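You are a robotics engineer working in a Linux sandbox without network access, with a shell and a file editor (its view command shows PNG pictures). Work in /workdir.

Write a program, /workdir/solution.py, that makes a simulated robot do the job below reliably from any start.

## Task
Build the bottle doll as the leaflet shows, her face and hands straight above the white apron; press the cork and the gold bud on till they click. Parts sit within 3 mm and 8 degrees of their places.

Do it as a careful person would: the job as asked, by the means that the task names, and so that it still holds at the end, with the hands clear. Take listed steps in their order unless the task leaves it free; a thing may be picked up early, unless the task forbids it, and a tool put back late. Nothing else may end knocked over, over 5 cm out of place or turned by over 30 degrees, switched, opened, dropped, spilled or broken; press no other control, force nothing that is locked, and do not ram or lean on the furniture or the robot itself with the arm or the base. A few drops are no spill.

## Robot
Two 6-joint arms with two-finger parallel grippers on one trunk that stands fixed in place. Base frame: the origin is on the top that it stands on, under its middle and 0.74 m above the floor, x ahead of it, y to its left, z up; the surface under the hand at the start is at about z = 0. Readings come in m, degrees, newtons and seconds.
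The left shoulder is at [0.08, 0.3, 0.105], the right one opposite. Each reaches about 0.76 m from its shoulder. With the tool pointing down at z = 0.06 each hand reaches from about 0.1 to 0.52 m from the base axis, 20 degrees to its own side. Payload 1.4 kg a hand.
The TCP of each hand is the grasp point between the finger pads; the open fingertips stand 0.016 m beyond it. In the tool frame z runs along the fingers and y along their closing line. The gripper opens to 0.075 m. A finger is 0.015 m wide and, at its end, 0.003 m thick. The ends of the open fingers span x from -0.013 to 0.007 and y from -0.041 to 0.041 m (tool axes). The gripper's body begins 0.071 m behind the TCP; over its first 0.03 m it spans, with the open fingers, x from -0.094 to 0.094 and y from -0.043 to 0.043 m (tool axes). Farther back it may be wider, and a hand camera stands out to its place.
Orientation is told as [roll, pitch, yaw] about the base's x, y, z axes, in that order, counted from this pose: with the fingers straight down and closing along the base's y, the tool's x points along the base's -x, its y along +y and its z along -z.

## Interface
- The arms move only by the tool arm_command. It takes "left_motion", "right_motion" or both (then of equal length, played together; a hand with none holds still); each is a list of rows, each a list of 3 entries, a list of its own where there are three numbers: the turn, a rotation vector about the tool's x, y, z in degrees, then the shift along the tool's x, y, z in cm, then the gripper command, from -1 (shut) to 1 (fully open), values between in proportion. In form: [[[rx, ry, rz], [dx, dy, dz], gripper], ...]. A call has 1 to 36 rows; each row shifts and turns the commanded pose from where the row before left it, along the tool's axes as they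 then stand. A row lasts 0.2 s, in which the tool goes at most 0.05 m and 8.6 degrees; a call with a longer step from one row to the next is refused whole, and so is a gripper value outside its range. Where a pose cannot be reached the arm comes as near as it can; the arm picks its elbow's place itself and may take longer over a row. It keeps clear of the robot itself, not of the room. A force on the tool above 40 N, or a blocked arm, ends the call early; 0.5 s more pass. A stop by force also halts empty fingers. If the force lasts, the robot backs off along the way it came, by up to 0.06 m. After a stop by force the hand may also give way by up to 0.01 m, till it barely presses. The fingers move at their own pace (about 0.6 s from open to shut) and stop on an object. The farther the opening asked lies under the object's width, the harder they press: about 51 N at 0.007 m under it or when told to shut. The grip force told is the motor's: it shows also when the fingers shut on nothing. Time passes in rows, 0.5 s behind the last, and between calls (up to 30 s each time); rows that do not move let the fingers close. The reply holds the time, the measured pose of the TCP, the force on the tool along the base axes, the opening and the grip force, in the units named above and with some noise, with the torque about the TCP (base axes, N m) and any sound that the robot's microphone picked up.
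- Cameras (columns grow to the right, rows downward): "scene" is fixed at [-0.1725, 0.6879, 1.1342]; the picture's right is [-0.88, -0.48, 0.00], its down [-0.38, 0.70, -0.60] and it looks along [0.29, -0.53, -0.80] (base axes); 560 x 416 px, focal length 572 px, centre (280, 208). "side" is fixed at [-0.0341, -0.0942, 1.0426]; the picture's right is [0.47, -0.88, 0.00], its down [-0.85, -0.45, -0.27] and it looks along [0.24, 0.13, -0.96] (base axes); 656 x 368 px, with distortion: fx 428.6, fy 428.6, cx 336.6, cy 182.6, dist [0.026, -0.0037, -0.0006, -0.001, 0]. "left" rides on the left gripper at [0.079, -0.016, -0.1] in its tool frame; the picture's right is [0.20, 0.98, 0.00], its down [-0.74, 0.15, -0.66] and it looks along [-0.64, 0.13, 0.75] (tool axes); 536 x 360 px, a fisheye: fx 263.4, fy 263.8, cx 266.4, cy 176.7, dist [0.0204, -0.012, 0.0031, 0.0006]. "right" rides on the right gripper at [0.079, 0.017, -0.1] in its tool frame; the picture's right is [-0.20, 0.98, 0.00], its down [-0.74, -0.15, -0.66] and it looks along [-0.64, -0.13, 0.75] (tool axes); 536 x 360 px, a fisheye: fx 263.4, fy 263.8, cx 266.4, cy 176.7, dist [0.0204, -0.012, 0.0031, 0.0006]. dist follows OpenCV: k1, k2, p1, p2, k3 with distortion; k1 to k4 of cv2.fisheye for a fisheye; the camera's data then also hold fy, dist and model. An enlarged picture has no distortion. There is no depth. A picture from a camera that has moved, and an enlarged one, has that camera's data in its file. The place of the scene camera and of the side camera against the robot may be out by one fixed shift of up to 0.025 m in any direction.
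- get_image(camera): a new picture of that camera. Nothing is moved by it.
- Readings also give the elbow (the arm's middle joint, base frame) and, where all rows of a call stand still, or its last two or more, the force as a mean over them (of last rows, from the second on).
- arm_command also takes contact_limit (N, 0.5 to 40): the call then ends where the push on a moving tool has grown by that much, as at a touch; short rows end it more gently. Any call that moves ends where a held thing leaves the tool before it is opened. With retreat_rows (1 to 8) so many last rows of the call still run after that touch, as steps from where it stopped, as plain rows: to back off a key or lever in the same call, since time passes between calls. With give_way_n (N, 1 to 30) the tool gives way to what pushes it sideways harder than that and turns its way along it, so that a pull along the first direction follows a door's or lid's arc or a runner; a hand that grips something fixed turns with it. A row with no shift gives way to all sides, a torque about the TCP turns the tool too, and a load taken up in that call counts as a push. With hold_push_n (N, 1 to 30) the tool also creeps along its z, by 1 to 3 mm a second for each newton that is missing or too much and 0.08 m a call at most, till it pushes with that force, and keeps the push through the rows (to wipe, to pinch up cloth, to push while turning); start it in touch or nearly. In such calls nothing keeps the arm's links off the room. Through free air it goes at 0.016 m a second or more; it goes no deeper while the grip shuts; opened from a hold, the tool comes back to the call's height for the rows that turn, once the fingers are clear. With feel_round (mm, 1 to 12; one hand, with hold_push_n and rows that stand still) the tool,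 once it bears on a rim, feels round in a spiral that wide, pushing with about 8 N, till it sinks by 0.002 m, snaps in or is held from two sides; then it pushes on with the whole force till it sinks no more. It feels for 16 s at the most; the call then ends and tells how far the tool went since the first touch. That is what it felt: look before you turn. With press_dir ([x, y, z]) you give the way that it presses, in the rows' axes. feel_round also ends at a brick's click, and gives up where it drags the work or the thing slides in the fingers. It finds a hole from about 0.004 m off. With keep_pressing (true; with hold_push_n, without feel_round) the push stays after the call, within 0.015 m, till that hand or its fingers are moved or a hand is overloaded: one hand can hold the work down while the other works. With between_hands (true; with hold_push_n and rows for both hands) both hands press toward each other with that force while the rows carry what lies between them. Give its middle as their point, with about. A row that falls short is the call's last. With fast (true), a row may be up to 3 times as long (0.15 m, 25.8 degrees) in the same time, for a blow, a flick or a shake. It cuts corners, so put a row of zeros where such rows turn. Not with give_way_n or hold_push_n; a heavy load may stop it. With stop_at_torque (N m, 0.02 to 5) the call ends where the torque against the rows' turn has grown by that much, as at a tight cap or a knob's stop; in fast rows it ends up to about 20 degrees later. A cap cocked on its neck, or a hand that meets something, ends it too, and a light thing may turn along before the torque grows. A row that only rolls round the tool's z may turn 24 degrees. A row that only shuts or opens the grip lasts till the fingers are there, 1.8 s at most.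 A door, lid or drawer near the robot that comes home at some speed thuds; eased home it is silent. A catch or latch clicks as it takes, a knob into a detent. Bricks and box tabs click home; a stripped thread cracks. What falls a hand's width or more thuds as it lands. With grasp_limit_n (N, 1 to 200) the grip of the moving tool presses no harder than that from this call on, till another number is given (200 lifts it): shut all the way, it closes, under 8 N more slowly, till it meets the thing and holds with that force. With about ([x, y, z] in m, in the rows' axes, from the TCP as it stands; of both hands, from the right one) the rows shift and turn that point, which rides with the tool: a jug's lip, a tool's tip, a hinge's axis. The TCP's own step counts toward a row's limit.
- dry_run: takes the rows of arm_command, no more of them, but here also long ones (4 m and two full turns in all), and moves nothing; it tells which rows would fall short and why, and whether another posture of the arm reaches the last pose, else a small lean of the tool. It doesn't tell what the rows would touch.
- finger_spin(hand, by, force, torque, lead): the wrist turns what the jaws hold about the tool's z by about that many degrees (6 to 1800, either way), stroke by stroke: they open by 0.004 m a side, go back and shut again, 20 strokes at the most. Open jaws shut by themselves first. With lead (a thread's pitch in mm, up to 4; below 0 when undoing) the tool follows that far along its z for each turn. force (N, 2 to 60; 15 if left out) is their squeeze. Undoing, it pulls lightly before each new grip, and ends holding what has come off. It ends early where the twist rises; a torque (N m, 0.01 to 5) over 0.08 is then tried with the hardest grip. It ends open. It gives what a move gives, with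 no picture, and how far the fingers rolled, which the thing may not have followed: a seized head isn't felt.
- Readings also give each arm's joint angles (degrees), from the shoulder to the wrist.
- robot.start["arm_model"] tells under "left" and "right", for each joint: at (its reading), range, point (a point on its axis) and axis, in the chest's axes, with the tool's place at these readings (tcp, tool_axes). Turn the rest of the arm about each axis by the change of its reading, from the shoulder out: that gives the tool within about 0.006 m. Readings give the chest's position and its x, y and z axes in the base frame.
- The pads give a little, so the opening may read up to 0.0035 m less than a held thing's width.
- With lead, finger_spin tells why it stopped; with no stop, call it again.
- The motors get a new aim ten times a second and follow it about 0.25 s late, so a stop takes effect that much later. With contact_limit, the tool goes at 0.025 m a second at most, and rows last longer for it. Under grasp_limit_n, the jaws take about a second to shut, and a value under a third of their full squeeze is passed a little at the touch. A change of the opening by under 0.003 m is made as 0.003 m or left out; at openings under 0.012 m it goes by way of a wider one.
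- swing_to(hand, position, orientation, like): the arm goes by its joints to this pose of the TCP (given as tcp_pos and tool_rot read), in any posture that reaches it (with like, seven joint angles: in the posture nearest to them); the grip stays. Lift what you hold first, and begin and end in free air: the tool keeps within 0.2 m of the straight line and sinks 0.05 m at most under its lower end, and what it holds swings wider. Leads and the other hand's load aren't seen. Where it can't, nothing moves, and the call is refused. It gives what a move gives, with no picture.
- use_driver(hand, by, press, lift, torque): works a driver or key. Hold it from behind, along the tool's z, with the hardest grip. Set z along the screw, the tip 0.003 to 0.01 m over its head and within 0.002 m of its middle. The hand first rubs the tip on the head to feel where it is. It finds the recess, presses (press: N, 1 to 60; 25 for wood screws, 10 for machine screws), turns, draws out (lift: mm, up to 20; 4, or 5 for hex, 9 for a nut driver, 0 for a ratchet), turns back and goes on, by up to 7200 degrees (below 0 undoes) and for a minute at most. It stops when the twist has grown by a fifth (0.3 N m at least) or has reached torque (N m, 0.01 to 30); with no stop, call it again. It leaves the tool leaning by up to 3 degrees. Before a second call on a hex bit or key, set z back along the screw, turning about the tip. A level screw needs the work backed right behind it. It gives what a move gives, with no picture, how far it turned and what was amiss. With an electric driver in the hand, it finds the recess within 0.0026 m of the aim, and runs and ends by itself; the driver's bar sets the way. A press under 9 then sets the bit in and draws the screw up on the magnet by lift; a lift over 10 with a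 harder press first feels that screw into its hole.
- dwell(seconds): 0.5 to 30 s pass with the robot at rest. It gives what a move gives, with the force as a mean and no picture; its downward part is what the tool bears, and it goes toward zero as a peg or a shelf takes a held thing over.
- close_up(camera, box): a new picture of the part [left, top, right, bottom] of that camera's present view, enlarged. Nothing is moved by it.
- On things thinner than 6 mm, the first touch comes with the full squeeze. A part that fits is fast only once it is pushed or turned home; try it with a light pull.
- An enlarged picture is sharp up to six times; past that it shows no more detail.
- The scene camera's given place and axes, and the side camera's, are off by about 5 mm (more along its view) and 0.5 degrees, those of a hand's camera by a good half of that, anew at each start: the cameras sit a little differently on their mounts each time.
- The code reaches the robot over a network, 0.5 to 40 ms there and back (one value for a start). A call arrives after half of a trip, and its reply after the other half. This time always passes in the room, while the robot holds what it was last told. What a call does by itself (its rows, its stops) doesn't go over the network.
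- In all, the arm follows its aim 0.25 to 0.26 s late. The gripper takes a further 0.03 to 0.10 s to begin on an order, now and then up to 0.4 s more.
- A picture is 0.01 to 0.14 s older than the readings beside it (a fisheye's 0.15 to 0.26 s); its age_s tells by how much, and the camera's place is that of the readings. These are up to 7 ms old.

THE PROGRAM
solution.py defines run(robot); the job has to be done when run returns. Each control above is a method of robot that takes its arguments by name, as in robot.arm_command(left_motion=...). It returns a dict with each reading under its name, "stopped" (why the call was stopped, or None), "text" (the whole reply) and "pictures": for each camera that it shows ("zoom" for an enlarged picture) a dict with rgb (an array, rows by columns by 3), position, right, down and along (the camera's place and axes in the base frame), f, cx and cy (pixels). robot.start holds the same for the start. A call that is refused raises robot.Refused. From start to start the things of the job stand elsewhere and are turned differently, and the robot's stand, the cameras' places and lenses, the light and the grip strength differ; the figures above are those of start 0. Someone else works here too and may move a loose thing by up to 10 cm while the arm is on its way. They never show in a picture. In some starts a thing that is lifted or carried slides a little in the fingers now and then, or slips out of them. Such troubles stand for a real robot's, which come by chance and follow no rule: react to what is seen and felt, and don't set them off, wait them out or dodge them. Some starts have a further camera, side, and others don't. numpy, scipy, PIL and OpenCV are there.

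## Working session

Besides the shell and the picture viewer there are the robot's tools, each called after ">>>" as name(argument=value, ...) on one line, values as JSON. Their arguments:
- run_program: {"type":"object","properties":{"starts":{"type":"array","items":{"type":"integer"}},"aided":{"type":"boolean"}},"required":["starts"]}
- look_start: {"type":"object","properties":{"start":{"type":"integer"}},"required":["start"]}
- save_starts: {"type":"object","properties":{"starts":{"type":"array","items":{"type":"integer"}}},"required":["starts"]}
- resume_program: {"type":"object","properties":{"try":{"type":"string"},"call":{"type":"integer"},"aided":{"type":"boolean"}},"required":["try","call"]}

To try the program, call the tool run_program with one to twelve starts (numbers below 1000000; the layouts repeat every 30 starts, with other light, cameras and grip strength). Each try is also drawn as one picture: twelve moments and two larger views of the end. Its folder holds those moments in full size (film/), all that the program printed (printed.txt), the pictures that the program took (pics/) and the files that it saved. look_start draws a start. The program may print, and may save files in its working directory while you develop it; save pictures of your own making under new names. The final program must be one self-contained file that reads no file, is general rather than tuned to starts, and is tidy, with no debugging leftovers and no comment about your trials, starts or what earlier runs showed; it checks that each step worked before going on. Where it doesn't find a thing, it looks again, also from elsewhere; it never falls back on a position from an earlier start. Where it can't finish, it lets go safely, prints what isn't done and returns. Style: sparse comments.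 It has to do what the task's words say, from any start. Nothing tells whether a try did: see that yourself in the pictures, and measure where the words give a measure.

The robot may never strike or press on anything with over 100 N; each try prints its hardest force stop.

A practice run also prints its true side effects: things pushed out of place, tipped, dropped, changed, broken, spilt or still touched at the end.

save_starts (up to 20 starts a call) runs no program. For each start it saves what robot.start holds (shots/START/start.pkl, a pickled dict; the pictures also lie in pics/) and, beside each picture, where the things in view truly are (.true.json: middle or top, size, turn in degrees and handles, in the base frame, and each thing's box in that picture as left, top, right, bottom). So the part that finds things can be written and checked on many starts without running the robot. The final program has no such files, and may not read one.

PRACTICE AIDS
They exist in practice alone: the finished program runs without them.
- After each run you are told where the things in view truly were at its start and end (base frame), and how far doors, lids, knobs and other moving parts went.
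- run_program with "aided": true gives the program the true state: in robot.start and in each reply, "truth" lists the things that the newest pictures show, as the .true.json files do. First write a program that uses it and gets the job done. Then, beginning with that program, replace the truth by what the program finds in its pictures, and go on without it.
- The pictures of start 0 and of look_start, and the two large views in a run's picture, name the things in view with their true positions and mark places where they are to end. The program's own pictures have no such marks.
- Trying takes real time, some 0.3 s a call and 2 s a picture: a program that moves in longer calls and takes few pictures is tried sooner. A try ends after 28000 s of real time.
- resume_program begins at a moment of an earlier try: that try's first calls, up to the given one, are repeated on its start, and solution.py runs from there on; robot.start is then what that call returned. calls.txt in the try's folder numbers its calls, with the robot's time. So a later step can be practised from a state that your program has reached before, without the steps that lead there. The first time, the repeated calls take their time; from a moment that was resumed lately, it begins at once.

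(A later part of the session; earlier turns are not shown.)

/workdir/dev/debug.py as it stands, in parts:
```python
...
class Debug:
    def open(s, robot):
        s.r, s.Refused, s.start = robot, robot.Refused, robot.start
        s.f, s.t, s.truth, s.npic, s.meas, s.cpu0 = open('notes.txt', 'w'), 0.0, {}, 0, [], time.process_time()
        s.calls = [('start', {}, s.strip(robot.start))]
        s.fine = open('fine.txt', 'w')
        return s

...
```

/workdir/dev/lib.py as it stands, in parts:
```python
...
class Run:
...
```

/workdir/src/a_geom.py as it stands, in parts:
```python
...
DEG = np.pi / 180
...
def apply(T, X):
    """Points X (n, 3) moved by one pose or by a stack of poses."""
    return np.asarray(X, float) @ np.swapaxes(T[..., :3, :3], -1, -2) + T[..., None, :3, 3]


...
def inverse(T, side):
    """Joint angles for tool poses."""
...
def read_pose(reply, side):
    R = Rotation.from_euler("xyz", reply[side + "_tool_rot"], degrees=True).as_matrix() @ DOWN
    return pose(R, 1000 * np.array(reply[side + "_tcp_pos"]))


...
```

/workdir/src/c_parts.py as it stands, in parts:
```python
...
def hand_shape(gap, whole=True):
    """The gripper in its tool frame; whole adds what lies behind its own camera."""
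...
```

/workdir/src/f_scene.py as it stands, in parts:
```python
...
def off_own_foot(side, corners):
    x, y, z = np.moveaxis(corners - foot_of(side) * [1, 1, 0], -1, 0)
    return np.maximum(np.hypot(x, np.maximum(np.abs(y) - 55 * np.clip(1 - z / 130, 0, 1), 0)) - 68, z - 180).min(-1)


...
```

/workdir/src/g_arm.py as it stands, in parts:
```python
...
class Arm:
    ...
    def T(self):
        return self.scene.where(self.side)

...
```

```bash
cd /workdir && grep -l "robot's body" runs/*/fine.txt; cat > /tmp/q2.py <<'E'
exec(open('/workdir/dev/lib.py').read())
for f in glob.glob('runs/01*/fine.txt'):
    if "robot's body" not in open(f).read(): continue
    r=Run(os.path.dirname(f))
    for i,c in enumerate(r.calls):
        d=c[2]
        for k in d:
            if 'out of reach' in k and "robot's body" in str(d[k]):
                s=k.split()[0];T=read_pose(d,s);V=apply(T,hand_shape(round(d[s+'_finger_gap']*1000)).V)
                o=off_own_foot(s,V[:,None]);j=o.argmin()
                print(f[5:18],i,T[:3,3].round(),(inverse(T,s)/DEG).round(),round(o[j],1),V[j].round(),hand_shape(round(d[s+'_finger_gap']*1000)).V[j].round(),d[k][-40:])
E
python3 /tmp/q2.py
```

```text
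runs/013_start12/fine.txt
runs/014_start60/fine.txt
runs/014_start61/fine.txt
runs/014_start78/fine.txt
013_start12/f 461 [ 212. -220.   77.] [  9. -43. 146.  52.  29. -45.] -7.6 [ 120. -326.   92.] [100.  30. -96.]  body; short by 0.004 m and 1.0 degrees)
013_start12/f 462 [ 212. -220.   77.] [ 10. -43. 146.  52.  29. -45.] -7.6 [ 120. -326.   92.] [100.  30. -96.]  body; short by 0.006 m and 1.0 degrees)
013_start12/f 463 [ 212. -220.   77.] [ 10. -43. 146.  52.  29. -45.] -7.7 [ 119. -326.   92.] [100.  30. -96.]  body; short by 0.006 m and 1.0 degrees)
013_start12/f 464 [ 213. -220.   77.] [ 10. -43. 146.  52.  29. -44.] -7.6 [ 120. -326.   92.] [100.  30. -96.]  body; short by 0.006 m and 1.0 degrees)
013_start12/f 465 [ 213. -220.   77.] [  9. -43. 146.  52.  29. -44.] -7.6 [ 120. -326.   92.] [100.  30. -96.]  body; short by 0.006 m and 1.0 degrees)
013_start12/f 466 [ 213. -220.   77.] [  9. -43. 146.  52.  29. -44.] -7.7 [ 119. -326.   92.] [100.  30. -96.]  body; short by 0.006 m and 1.0 degrees)
014_start61/f 344 [193. -90.  15.] [ 70. -20. 152.  14. -19.   1.] 0.8 [  76. -200.   53.] [ 100.   30. -128.]  body; short by 0.003 m and 0.0 degrees)
014_start61/f 347 [194. -90.  16.] [ 70. -20. 152.  15. -18.   1.] 1.4 [  77. -201.   54.] [ 100.   30. -128.]  body; short by 0.006 m and 5.0 degrees)
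014_start61/f 403 [ 227. -360.   54.] [-47. -38. 151.  46.  40. -49.] -29.2 [  86. -360.   57.] [100.  30. -96.]  body; short by 0.006 m and 0.0 degrees)
014_start61/f 561 [ 175. -362.   40.] [-60. -31. 149.  66.  38. -85.] -5.7 [ 112. -347.   97.] [  7.  46. -72.]  body; short by 0.003 m and 0.0 degrees)
014_start61/f 616 [ 228. -289.   50.] [-44. -22. 152.  60.  61. -89.] -19.2 [  91. -380.   30.] [ 100.   30. -128.]  body; short by 0.003 m and 5.0 degrees)
014_start78/f 384 [ 236. -326.   49.] [-35. -39. 152.  46.  40. -55.] -15.6 [ 100. -368.   50.] [100.  30. -96.]  body; short by 0.004 m and 0.0 degrees)
014_start60/f 435 [192. -46. 161.] [ 58. -50. 154.   3.   5.   7.] 56.4 [ 137. -190.  100.] [ 100.  -30. -128.]  body; short by 0.004 m and 1.0 degrees)
014_start60/f 437 [192. -46. 161.] [ 58. -50. 154.   3.   5.   7.] 56.2 [ 123. -261.  236.] [ -12.  -32. -235.]  body; short by 0.007 m and 1.0 degrees)
014_start60/f 439 [192. -46. 161.] [ 58. -50. 154.   3.   5.   7.] 56.1 [ 124. -261.  236.] [ -12.  -32. -235.]  body; short by 0.008 m and 1.0 degrees)
014_start60/f 441 [193. -46. 161.] [ 58. -50. 154.   3.   5.   7.] 56.2 [ 123. -261.  236.] [ -12.  -32. -235.]  body; short by 0.009 m and 1.0 degrees)
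```

```bash
cd /workdir && wc -l src/*.py solution.py && ls runs | tail -15
```

```text
   227 src/a_geom.py
   295 src/b_shape.py
   149 src/c_parts.py
   148 src/d_fit.py
   159 src/e_belief.py
   265 src/f_scene.py
   202 src/g_arm.py
   268 src/h_plan.py
   286 src/i_find.py
   651 src/j_job.py
  2740 solution.py
  5390 total
016_start95
016_start97
017_start95
018_start120
018_start121
018_start122
018_start123
018_start125
018_start127
018_start128
018_start130
018_start133
018_start134
018_start145
018_start146
```

```bash
cd /workdir && grep -n "truth" src/*.py dev/build.py | head -20; cat dev/build.py
```

```text
import sys,glob,re
mode=sys.argv[1] if len(sys.argv)>1 else 'dev'
src=''.join(open(f).read() for f in sorted(glob.glob('/workdir/src/*.py')))
if mode=='final':
    src=''.join(l for l in src.splitlines(True) if not l.rstrip().endswith('#D'))
    assert 'DBG' not in src
else:
    src+=open('/workdir/dev/debug.py').read()
    for f in sys.argv[2:]: src+='\n'+open(f).read()
    src+='''
_run = run
def run(robot):
    try:
        _run(DBG.open(robot))
    except Exception:
        DBG.say(traceback.format_exc())
        print(traceback.format_exc()[-400:])
    finally:
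        DBG.close()
'''
compile(src,'solution.py','exec')
open('/workdir/solution.py','w').write(src);print(len(src.splitlines()),'lines')
```

```bash
cd /workdir && cat src/j_job.py
```

```text
# ---------------------------------------------------------------- the job

# Poses of the left hand that together overlook its half of the table: x, y, heading, lean, bank.
SURVEY = [(320, 340, 20, 10, 15), (360, 460, -80, -10, -15), (320, 260, -60, 0, -15), (320, 140, 40, -10, 15)]
PUSHED, SLID = spread([3, 3, 1], [3, 3, 6]), spread(2.5, 9)
NUDGED, STUCK = spread([3, 3, 0.2], [0.3, 0.3, 4]), spread([0.5, 0.5, 4], [2, 2, 12])
STILL, SWAYED = spread(0.2, 0.3), spread(0, 1.5)
FLEX = 0.36  # mm that a pressing hand reads too low for each newton


class Job:
    def __init__(self, robot):
        self.scene = Scene(robot.start)
        self.arms = {side: Arm(robot, self.scene, side) for side in SIDE}
        self.planner, self.finder = Planner(self.scene), Finder(self.scene)
        self.done, self.pressed, self.adjusted = set(), set(), []
        self.searches, self.puzzled, self.trouble, self.threaded = 0, 0, None, None

    # Getting about

    def sides_near(self, point):
        return sorted(SIDE, key=lambda side: norm(point - foot_of(side)))

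    def go(self, side, T, ahead=0.0):
        """Travels to T; the other arm makes way if need be, also for a further move ahead along the fingers."""
        scene, arm = self.scene, self.arms[side]
        way = arm.route(T) if scene.room_beside(side, backed(T, np.array([0, -ahead]))) > (10 if ahead else 0) else None
        if way is None:
            self.park(other(side))
            way = arm.route(T)
        try:
            if way is None:
                raise Setback(f"the {side} arm finds no free way")
            arm.travel(way)
        except Setback:
            self.planner.shun(side, T)
            raise

    def go_shut(self, side, T):
        """Travels to T with the fingers shut, as they then hide least."""
        scene, arm = self.scene, self.arms[side]
        if arm.opening and scene.clearance(side, arm.T[None], 0, scene.thing_balls(side), ground=False) < 15:
            if scene.clearance(side, T[None], scene.gap[side], scene.thing_balls(side)) > 12:
                self.go(side, T)
                return arm.grip(0)
            self.park(side)
        arm.grip(0)
        self.go(side, T)

    def parked(self, side):
        return norm((self.arms[side].T - resting_pose(side))[:3, 3]) < 15

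    def park(self, side):
        if not self.parked(side):
            way = self.arms[side].route(resting_pose(side))
            if way is None:
                raise Setback(f"the {side} arm finds no way back")
            self.arms[side].travel(way)

    # Looking

    def begin(self):
        """Raises each hand, and finds out how its camera sits by looking at its own fingers."""
        for side, arm in self.arms.items():
            if not self.parked(side):
                arm.glide(pose(tool_rot(0, 4 * DEG), np.r_[arm.T[:2, 3], max(150, arm.T[2, 3])]), rest=0)
                arm.glide(pose(tool_rot(0, 10 * DEG), np.r_[arm.T[:2, 3] - [15, 0], max(185, arm.T[2, 3])]))
                for opening in (75, 30):
                    arm.grip(opening)
                    self.scene.measure_fingers(arm.picture(apply(arm.T, box([7], [-opening / 2 - 8, opening / 2 + 8], [-35, 18])), 8))
                self.park(side)
        return True

    def survey(self):
        """Wide pictures of the whole table, from somewhat other poses each time."""
        scene, finder, rng = self.scene, self.finder, np.random.default_rng(self.searches)
        finder.pictures = []
        for side, arm in self.arms.items():
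            if scene.carried(side):
                continue
            for x, y, *angles in SURVEY:
                heading, lean, bank = (np.array(angles) + min(self.searches, 1) * rng.uniform([-25, 0, -8], [25, 15, 8])) * DEG
                T = pose(tool_rot(SIDE[side] * heading, lean, SIDE[side] * bank), [x, SIDE[side] * y, 200])
                if self.planner.reachable(side, T) and scene.clearance(side, T[None], 0, scene.thing_balls(side)) > 14:
                    self.go_shut(side, T)
                    finder.pictures.append(arm.picture())
            self.park(side)
            if not self.searches:
                arm.gain[:] = finder.balance(side)
        self.searches += 1
        finder.spot_fixtures()

    def look(self, side, name, moved):
        """Measures a thing in an enlarged picture; tells whether it was about where it was thought."""
        scene = self.scene
        pic = self.arms[side].picture(apply(scene.where(name), scene.figure(name)[0].points[:60]), 14)
        return scene.measure(pic, name, moved)

    def identify(self, side, name, spot, parent="table", least=0.22):
        radius = self.scene.figure(name)[0].radius
        centre = spot + (self.scene.kit[name].centre * 0.8 if parent == "table" else 0)
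        return self.finder.identify(self.arms[side].picture(centre[None], 1.2 * radius + 24), name, spot, parent, least)

    def ground(self, name):
        """Takes a part to stand upright on the ground if it looks so."""
        scene, part = self.scene, self.scene.kit[name]
        if part.flips and tilt_of(scene.where(name)) > np.pi / 2:
            scene.recast(name, pose(rot(np.pi * EX), 2 * part.centre))
        T = scene.where(name)
        if tilt_of(T) < 9 * DEG and scene.parent[name] == "table":
            scene.stand(name, float(scene.support(T[:3, 3][None])[0]), 4)

    def face(self, name, spot, rise=55 * DEG):
        """Brings a free hand's camera to bear on a spot; tells which hand."""
        scene, distance = self.scene, 170 + 2 * self.scene.shapes[name].radius
        for reach in (distance, distance + 70):
            for side in self.sides_near(spot):
                T = None if scene.carried(side) else self.planner.view(side, spot + scene.kit[name].centre, reach, rise, skip=[name])
                if T is not None:
                    self.go_shut(side, T)
                    return side
        return None

    def inspect(self, name, spot, rise=55 * DEG):
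        side = self.face(name, spot, 35 * DEG if name in ("bottle", "bud") else rise)
        if side and self.identify(side, name, spot):
            self.ground(name)
            DBG.say("found", name, DBG.off(self.scene, name))  #D
            return True
        if side:
            self.planner.shun(side, self.arms[side].T)
        return False

    def inspect_doll(self, name):
        """Looks whether a lost part has landed on the neck or stem."""
        scene, part = self.scene, self.scene.kit[name]
        side = self.see_front(part.seat + part.centre[2], 22 * DEG)
        spindle, frame = scene.spindle(name)
        if self.identify(side, name, apply(frame, [part.seat * EZ + part.centre])[0], spindle):
            self.ground(name)
            if part.round:
                scene.recast(name, pose(rotz(-bearing(scene.local[name][:3, 0]))))
            if scene.misfit(name)[0] > 9:
                scene.forget(name)
        return scene.holder(name)

    def inspect_cork_hole(self):
        scene = self.scene
        if scene.holder(BOARDS[0]):
            T = scene.where(BOARDS[0]) @ pose(p=CORK_HOLE)
            side = self.face("cork", T[:3, 3], 30 * DEG)
            scene.put("cork", "table", T, spread([1.5, 1.5, 0.5], [1.5, 1.5, 0]))
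            if not (side and self.look(side, "cork", NUDGED)):
                scene.forget("cork")
        return scene.holder("cork")

    def spot(self, name):
        if name == "cork" and self.inspect_cork_hole():
            return True
        return any(self.inspect(name, spot) for spot in self.finder.candidates(name)[:2 + self.searches // 2])

    def take_stock(self):
        """Finds everything, the tall things first: till then the hands stay above them."""
        scene = self.scene
        for _ in range(3):
            self.survey()
            if all(scene.holder(name) for name in (*BOARDS, "leaflet")):
                break
        if not (scene.holder("bottle") or self.spot("bottle")):
            self.find("bottle")
        if scene.holder("cork") or self.spot("cork"):
            scene.floor = 72.0
        for name in scene.kit:
            if not scene.holder(name):
                self.spot(name)
        scene.floor = 0.0
        return True

    def find(self, name):
        for _ in range(3):
            self.survey()
            if self.spot(name) or name != "bottle" and self.inspect_doll(name):
                return
        raise GiveUp(f"the {name} can't be found")

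    def recognise(self, side, name):
        """Checks from where the hand is that a part lies as believed; raises if plans for it have to be made anew."""
        scene, before = self.scene, self.scene.where(name)
        parent = scene.parent[name]
        seen = self.look(side, name, STUCK if name == self.threaded else SLID if parent in SIDE else PUSHED)
        spot = scene.centre(name)
        if parent == "table":
            spot[2] = scene.support(spot[None])[0]
        doubtful = seen and scene.score < 0.32 and parent in (side, "table") and name != self.threaded
        if doubtful and self.identify(side, name, spot, parent, 1.25 * scene.score + 0.02):
            self.ground(name)
        elif seen or seen is None and parent not in SIDE:
            change = untwist(inv(before) @ scene.where(name))
            if parent in SIDE or norm(change[:3]) < 8 and norm(change[3:5]) < 12 * DEG and abs(change[5]) < 20 * DEG:
                self.puzzled = 0
                return
        elif parent in SIDE:
            self.puzzled += 1
            if self.holds(side, name) and self.identify(side, name, spot, side):
                self.ground(name)
        else:
            scene.forget(name)
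            if parent == "table" and self.identify(side, name, spot):
                self.ground(name)
        raise Setback(f"the {name} isn't as it was")

    # Handling

    def holds(self, side, name):
        return self.scene.gap[side] > min(0.6 * self.scene.kit[name].width, self.scene.kit[name].width - 4.5)

    def grasp(self, side, name, G):
        scene, arm, part = self.scene, self.arms[side], self.scene.kit[name]
        H = scene.where(name) @ G
        opening = self.planner.opening_for(side, name, H) or part.width + 8
        arm.grip(opening)
        self.go(side, backed(H, STAND_OFF), STAND_OFF)
        try:
            for back, move in ((20, arm.glide), (0, arm.nudge)):
                self.recognise(side, name)
                if not self.planner.reachable(side, backed(scene.where(name) @ G, np.array([0, STAND_OFF]))):
                    raise Setback(f"the {name} is out of reach this way")
                H = scene.where(name) @ G
                move(backed(H, back), 8)
            arm.settle(H, (0.9, 0.7))
            DBG.say("grasp", name, side, "open", opening, DBG.off(scene, name), "miss", untwist(inv(H) @ arm.T)[:3], "lag", arm.lag(), "lean", round(180 - tilt_of(H) / DEG))  #D
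            if norm((arm.T - H)[:3, 3]) > 3.5 + len(self.planner.shunned):
                raise Setback(f"the fingers don't get round the {name}")
            arm.grip(0)
            DBG.say("gap", round(scene.gap[side], 1))  #D
            if not -6.5 < scene.gap[side] - part.width < 3 or not self.holds(side, name):
                scene.loosen(name, PUSHED, part.centre)
                raise Setback(f"the grip on the {name} isn't right")
        except Setback:
            self.planner.shun(side, H)
            arm.grip(opening)
            arm.glide(backed(H, STAND_OFF), 8)
            raise
        scene.hand_over(name, side)
        scene.loosen(name, spread(1.2, 3), part.centre)

    def pick(self, side, name, G):
        arm = self.arms[side]
        self.grasp(side, name, G)
        arm.relax()
        arm.exert(self.scene.kit[name].weight)
        arm.glide(shifted(arm.T, LIFT * EZ), 6)
        self.recognise(side, name)
        DBG.say("held", name, untwist(self.scene.local[name] @ G) / spread(1, 1), DBG.off(self.scene, name))  #D

    def release(self, side, name, parent):
        scene, arm = self.scene, self.arms[side]
        opening = self.planner.opening_for(side, name, arm.T, None, (14, 8), 0.5) or scene.kit[name].width + 8
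        arm.relax()
        self.puzzled = 0
        if parent == "table":
            scene.hand_over(name, parent)
        else:
            self.drop_in(name)
        away = backed(arm.T, np.array([6, 20, STAND_OFF]))
        arm.grip(opening, arm.squeeze)
        for T, speed in zip(away, (3, 5, 10)):
            arm.nudge(T, speed)

    def set_down(self, side, name, goal):
        scene, arm, part = self.scene, self.arms[side], self.scene.kit[name]
        self.go(side, shifted(goal @ inv(scene.local[name]), LIFT * EZ))
        if self.puzzled < 3:
            self.recognise(side, name)
        H = goal @ inv(scene.local[name])
        corners = hand_shape(round(part.width + 14))
        H = shifted(H, max(0, 0.8 - (scene.above_ground(apply(H, corners.V)) - corners.V_padding).min()) * EZ)
        if not self.planner.reachable(side, backed(H, np.array([0, STAND_OFF]))):
            raise Setback(f"the {name} has shifted in the fingers")
        arm.glide(shifted(H, 5 * EZ), 6)
        arm.nudge(shifted(H, 2 * EZ))
        arm.nudge(shifted(H, -0.3 * EZ))
        self.release(side, name, "table")
        scene.loosen(name, spread([1.5, 1.5, 2], [2, 2, 2]) * (1 + tilt_of(goal) / (8 * DEG)), part.centre)
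        self.recognise(side, name)
        self.ground(name)
        DBG.say("set down", name, DBG.off(scene, name))  #D

    def watch(self, side, name, poses):
        """Brings the other hand's camera to see the doll from the side, clear of these poses of this hand."""
        scene, part, watcher = self.scene, self.scene.kit[name], other(side)
        top = STEM_TOP if part.entry == STEM_TOP else NECK_TOP
        point = apply(scene.where("bottle"), [(0.9 * top + 0.1 * part.seat + 8) * EZ])[0]
        across = bearing(np.outer([1, -1], poses[0][:3, 1]) - 0.6 * poses[0][:3, 2])
        if part.clicks:
            poses = [*poses, *scene.truly(side, pushing(scene.joints_for(side, poses[-2]), side, np.outer([-15, -30], EZ)))]
        for distance in (235, 290):
            T = self.planner.view(watcher, point, distance, 12 * DEG, across, ["bottle", name, *scene.on_doll()], poses)
            if T is not None:
                self.go_shut(watcher, T)
                return self.check_doll(watcher, scene.spindle(name)[0])
        self.park(watcher)

    def watchers(self, side):
        return [] if self.parked(other(side)) else [other(side)]

    def look_at_spindle(self, side, spindle):
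        return self.look(side, spindle, NUDGED if spindle == "bottle" else STILL)

    def check_doll(self, side, spindle="bottle"):
        """Looks whether the doll still stands where it was."""
        if not self.look_at_spindle(side, spindle):
            self.scene.forget("bottle")
            raise Setback("the doll isn't where it was")

    def line_up(self, side, name):
        """Measures the held part against the neck or stem under it."""
< truncated lines 320-356 >
...      self.watch(side, name, sweep())
            self.go(side, hand_at(part.entry + HOVER), 0 if self.watchers(side) else STAND_OFF)
            if self.watchers(side):
                break
        for height in (6, 2):
            self.line_up(side, name)
            if not self.planner.reachable(side, np.array(sweep())):
                raise Setback(f"the {name} has shifted in the fingers")
            arm.nudge(hand_at(part.entry + height))
            mouth = apply(scene.local[name], [(min(part.entry, NECK_TOP) - part.entry) * (name == "cork") * EZ])[0]
            arm.settle(hand_at(part.entry + height), (0.2 + 0.15 * height, 1.2), mouth)
        DBG.say("aligned", name, "watched", bool(self.watchers(side)), (inv(scene.spindle(name)[1]) @ scene.where(name))[:3, 3], "lag", arm.lag(), DBG.off(scene, name), "|", DBG.off(scene, "bottle"))  #D
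        for _ in range(3):
            free = self.descend(side, name, hand_at, part.entry - (4 if part.clicks else 8))
            self.look(side, name, SLID)
            depth = part.entry - self.height_on_doll(name)
            if depth > (4.5 if not part.clicks else 0 if free else 2):
                return self.seat(side, name, hand_at)
            if depth < 2:
                break
        self.planner.shun(side, arm.T)
        raise Setback(f"the {name} sticks")

    def height_on_doll(self, name):
        return (inv(self.scene.where("bottle")) @ self.scene.where(name))[2, 3]

    def descend(self, side, name, hand_at, bottom):
        """Moves the held part down its neck or stem; tells whether nothing has held it up."""
        arm, part, height = self.arms[side], self.scene.kit[name], self.height_on_doll(name)
        while height > bottom:
            height = max(height - (3 if height > part.entry - 5.5 else 10 if height > part.seat + 14 else 4), bottom)
            arm.nudge(hand_at(height), 3.5)
            DBG.note("lower", round(height, 1), round(self.height_on_doll(name) - height, 1), (inv(self.scene.spindle(name)[1]) @ self.scene.where(name))[:2, 3], "lag", arm.lag(), self.scene.reply[side + "_contact_force"], self.scene.gap[side])  #D
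            if self.height_on_doll(name) > height + 2 and arm.lag()[2] < -4.2:
                return False
        return True

    def seat(self, side, name, hand_at):
        """Brings a part that is on its neck or stem down to its seat, and lets go."""
        arm, part = self.arms[side], self.scene.kit[name]
        self.threaded = name
        if not part.clicks:
            arm.grip(0, GENTLE)
            for _ in range(3):
                if self.descend(side, name, hand_at, part.seat + 0.3) or self.height_on_doll(name) < part.seat + 9:
                    break
                arm.relax()
                arm.nudge(hand_at(self.height_on_doll(name) + 4))
        elif name not in self.pressed:
            self.press(side, name)
        DBG.say("seated", name, np.array(self.scene.misfit(name)) / [1, 1, DEG, DEG], name in self.pressed, DBG.off(self.scene, name), "|", DBG.off(self.scene, "bottle"))  #D
        if name == "bud" and name in self.pressed:
            self.straighten(side)
        self.release(side, name, "doll")
        for watcher in self.watchers(side):
            self.look_at_spindle(watcher, self.scene.spindle(name)[0])
            self.look(watcher, name, STUCK)

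    def press(self, side, name):
        """Pushes harder and harder till the part clicks, then eases off."""
        scene, arm, part = self.scene, self.arms[side], self.scene.kit[name]
        newtons, most = 0.0, 24 if name == "bud" and name not in self.adjusted else 33
        arm.clicked = on_rim = False
        try:
            while not (arm.clicked or on_rim) and newtons < most and arm.can_bear(newtons + 3) and scene.misfit(name)[1] > -14:
                newtons += 1.5 if newtons < 3 else 3
                arm.bear_down(newtons)
                on_rim = newtons >= 9 and not arm.clicked and self.height_on_doll(name) + FLEX * newtons > part.entry - 2
                DBG.note("press", newtons, np.array(self.scene.misfit(name)) / [1, 1, DEG, DEG], "lag", arm.lag(), self.scene.reply[side + "_contact_force"], arm.clicked, self.scene.gap[side])  #D
            for less in np.arange(newtons - 6, 0, -6):
                arm.bear_down(less)
        finally:
            if arm.clicked or newtons > 29:
                self.pressed.add(name)
            else:
                self.planner.shun(side, arm.T)
        if on_rim:
            self.threaded = None
            arm.relax()
            raise Setback(f"the {name} doesn't go in")

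    def straighten(self, side):
        """The cork has play in the neck: stands its stem upright by the bud in the hand."""
        scene, arm = self.scene, self.arms[side]
        arm.relax()
        arm.grip(0, GENTLE)
        for _ in range(3):
            scene.loosen("cork", SWAYED)
            for viewer in [side] + self.watchers(side):
                self.look_at_spindle(viewer, "cork")
            off = ((scene.spindle("bud")[1] - scene.where("bottle")) @ [0, 0, STEM_TOP, 1])[:3] * [1, 1, 0]
            DBG.say("lean", off, DBG.off(scene, "bud"))  #D
            if not 0.9 < norm(off) < 12:
                break
            arm.settle(shifted(arm.T, -off), (0.4, 2))
            scene.put("cork", "bottle", pose(p=NECK_TOP * EZ), spread([0.3, 0.3, 0.5], 0.3))

    def drop_in(self, name):
        """Takes a part that is let go on the neck or stem to come to rest on its seat."""
        scene, part = self.scene, self.scene.kit[name]
        spindle, frame = scene.spindle(name)
        spin = 0 if part.round else bearing((inv(frame) @ scene.where(name))[:3, 0])
        height = np.clip(self.height_on_doll(name), part.seat, part.entry - 3) if part.clicks else part.seat
        rest = inv(scene.where(spindle)) @ frame @ pose(rotz(spin), height * EZ)
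        scene.put(name, spindle, rest, spread([0.4, 0.4, 0.7], [1, 1, 4]))
        scene.loosen("bottle", spread([1.5, 1.5, 0.02], [0.05, 0.05, 2]))
        if "cork" in scene.on_doll():
            scene.loosen("cork", SWAYED)
        self.threaded = None

    def adjust(self, name):
        """Takes hold of a part on the doll again, to turn it, press it home or set it straight."""
        scene = self.scene
        self.adjusted.append(name)
        moves = {side: self.planner.onto_doll(side, name) for side in SIDE}
        if not any(moves.values()):
            raise Setback(f"the {name} can't be gripped on the doll")
        side = min((side for side in SIDE if moves[side]), key=lambda side: moves[side][0])
        _, G, goal = moves[side]
        hand_at = self.guide(name, goal)
        if name == "bud":
            self.watch(side, name, backed(goal @ G, np.array([0, STAND_OFF])))
        else:
            self.park(other(side))
        self.grasp(side, name, G)
        self.threaded = name
        self.recognise(side, name)
        if name not in self.pressed:
            self.arms[side].settle(hand_at(self.height_on_doll(name) + 0.5), (1, 1.5))
        self.seat(side, name, hand_at)

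    def see_doll(self, side, height, rise, azimuth):
        """Looks at the doll from as near that direction as the hand gets; tells whether it has a view."""
        scene = self.scene
        T = self.planner.view(side, apply(scene.where("bottle"), [height * EZ])[0], 260, rise, azimuth, ["bottle", *scene.on_doll()])
        if T is None or scene.carried(side):
            return False
        self.go_shut(side, T)
        self.check_doll(side)
        if "cork" in scene.on_doll():
            self.look_at_spindle(side, "cork")
        return True

    def see_front(self, height, rise):
        """Looks at the doll's front with a free hand; tells which."""
        doll = self.scene.where("bottle")
        for side in sorted(SIDE, key=lambda side: doll[:3, 0] @ unit(doll[:3, 3] - foot_of(side))):
            if self.see_doll(side, height, rise, bearing(-doll[:3, 0])):
                return side
        raise Setback("there is no view of the bottle")

    def sits(self, name):
        """Tells whether a part on the doll sits as it should; each try at bettering that makes it less fussy."""
        scene, part = self.scene, self.scene.kit[name]
        height = max(0.75 * part.seat + 15, part.seat + part.shape.V[:, 2].max() - 70)
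        side = self.see_front(height, 22 * DEG)
        seen = self.look(side, name, STUCK)
        if not seen:
            self.planner.shun(side, self.arms[side].T)
            if seen is None:
                raise Setback(f"the {name} is hidden")
            scene.forget(name)
            if not self.inspect_doll(name):
                raise Setback(f"the {name} isn't on the doll")
        elif name == "bud":
            sight = bearing(scene.where("bottle")[:3, 3] - scene.where(side + " camera")[:3, 3])
            self.see_doll(other(side), height - 15, 15 * DEG, sight + np.array([-0.5, 0.5]) * np.pi)
        beside, above, tilt, turn = scene.misfit(name)
        DBG.say("sits", name, np.array([beside, above, tilt / DEG, turn / DEG]), DBG.off(scene, name), "|", DBG.off(scene, "bottle"))  #D
        leeway = min(0.7 + 0.15 * (self.adjusted.count(name) + (name in self.done)), 1)
        if above > 3.3 * leeway:
            self.pressed.discard(name)
        if part.clicks and name not in self.pressed:
            return False
        return beside < (2.7 * leeway if name == "bud" else 9) and abs(above) < 3.3 * leeway and abs(turn) < 6 * DEG * leeway

    # Steps

    def place_bottle(self):
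        """One step toward the bottle standing between the arms, its apron to the right one; True once it does."""
        scene, planner = self.scene, self.planner
        T, spot, side = scene.where("bottle"), planner.work_spot(), scene.parent["bottle"]
        if side in SIDE:
            move = planner.bottle_move(side, spot)
            self.set_down(side, "bottle", move[2] if move else planner.lay_down(side, "bottle"))
            return False
        if tilt_of(T) < 5 * DEG and norm(T[:3, 3] - spot) < 30 and abs(wrap(bearing(T[:3, 0]) - FRONT)) < 20 * DEG:
            return True
        moves = [(move[0], side, move[1]) for side in SIDE if (move := planner.bottle_move(side, spot))]
        if not moves:
            return tilt_of(T) < 5 * DEG
        _, side, G = min(moves, key=lambda move: move[0])
        self.pick(side, "bottle", G)
        return False

    def place(self, name):
        """One step toward the part sitting on the doll; True once it does."""
        scene, planner, parent = self.scene, self.planner, self.scene.parent[name]
        if name in scene.on_doll():
            if self.sits(name):
                return True
            self.adjust(name)
        elif parent in SIDE:
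            if self.puzzled >= 3:
                self.set_down(parent, name, planner.lay_down(parent, name))
            elif move := planner.onto_doll(parent, name):
                self.thread(parent, name, move[2])
            else:
                move = planner.turn_over(parent, name)
                self.set_down(parent, name, move[2] if move else planner.lay_down(parent, name))
        else:
            for side in self.sides_near(scene.centre(name)):
                move = planner.onto_doll(side, name)
                DBG.say("plan", name, side, move and round(move[0], 2))  #D
                if move := move or planner.turn_over(side, name):
                    self.pick(side, name, move[1])
                    return False
            scene.forget(name)
            raise Setback(f"the {name} can't be gripped")
        return False

    def recover(self):
        """Gets the hands clear of the doll, and notes what they have lost."""
        scene = self.scene
        for side, arm in self.arms.items():
            for name in [name for name in scene.kit if scene.parent.get(name) == side]:
                part = scene.kit[name]
                arm.send([arm.aim], 2)
                over_doll = name != "bottle" and scene.holder("bottle") and scene.misfit(name)[0] < 12
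                rise = part.entry + HOVER - self.height_on_doll(name) if over_doll else -np.inf
                if name == self.threaded or rise > -5 and not self.holds(side, name):
                    self.release(side, name, "doll")
                elif rise > 3:
                    arm.glide(shifted(arm.T, rise * EZ), 6)
                    scene.loosen("bottle", NUDGED / 2)
                elif not self.holds(side, name):
                    scene.forget(name)
                    arm.exert(0)

    def step(self, name):
        scene = self.scene
        for needed in ("bottle", name):
            if not scene.holder(needed):
                self.find(needed)
        for _ in range(2):
            if scene.parent["bottle"] == "table" and scene.turn_doubt("bottle") > 4 * DEG:
                self.see_front(55, 35 * DEG)
        return self.place_bottle() if name == "bottle" else self.place(name)

    def withdraw(self):
        """Puts down what the hands hold and takes them out of the way."""
        for side in SIDE:
            for name in self.scene.kit:
                if self.scene.parent.get(name) == side:
                    self.set_down(side, name, self.planner.lay_down(side, name))
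        for side in sorted(SIDE, key=lambda side: self.arms[side].T[1, 3] * -SIDE[side]):
            self.park(side)
        return True

    def persist(self, tries, step, *arguments):
        """Repeats a step till it reports success, recovering from each setback."""
        upset, self.planner.shunned = step == self.withdraw, []
        for _ in range(tries):
            try:
                if upset:
                    self.recover()
                upset = False
                if step(*arguments):
                    return True
            except (Setback, ValueError) as setback:
                DBG.say("SETBACK", setback if isinstance(setback, Setback) else "CRASH " + __import__("traceback").format_exc())  #D
                if DBG.enough(): return False  #D
                upset, self.trouble = True, setback
        return False

    def build(self):
        if not (self.persist(3, self.begin) and self.persist(4, self.take_stock)):
            raise GiveUp(self.trouble)
        for name in [*self.scene.kit, "head", "bodice", "bud"]:
            if not self.persist(24, self.step, name):
                self.done.discard(name)
                raise GiveUp(f"the {name} won't go into place")
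            self.done.add(name)
            DBG.say("DONE", name)  #D


def run(robot):
    job = Job(robot)
    try:
        job.build()
        print("The doll is built.")
    except GiveUp as reason:
        DBG.say("GIVE UP", reason)  #D
        print(f"Stopped: {reason}. Not done: " + ", ".join(name for name in job.scene.kit if name not in job.done))
    if not job.persist(4, job.withdraw):
        print(f"The hands aren't clear: {job.trouble}.")
```

```bash
cd /workdir && python3 dev/build.py dev && rm -rf /tmp/src_bak19 && cp -r src /tmp/src_bak19 && cp solution.py /tmp/solution_019.py
```

```text
2740 lines
```

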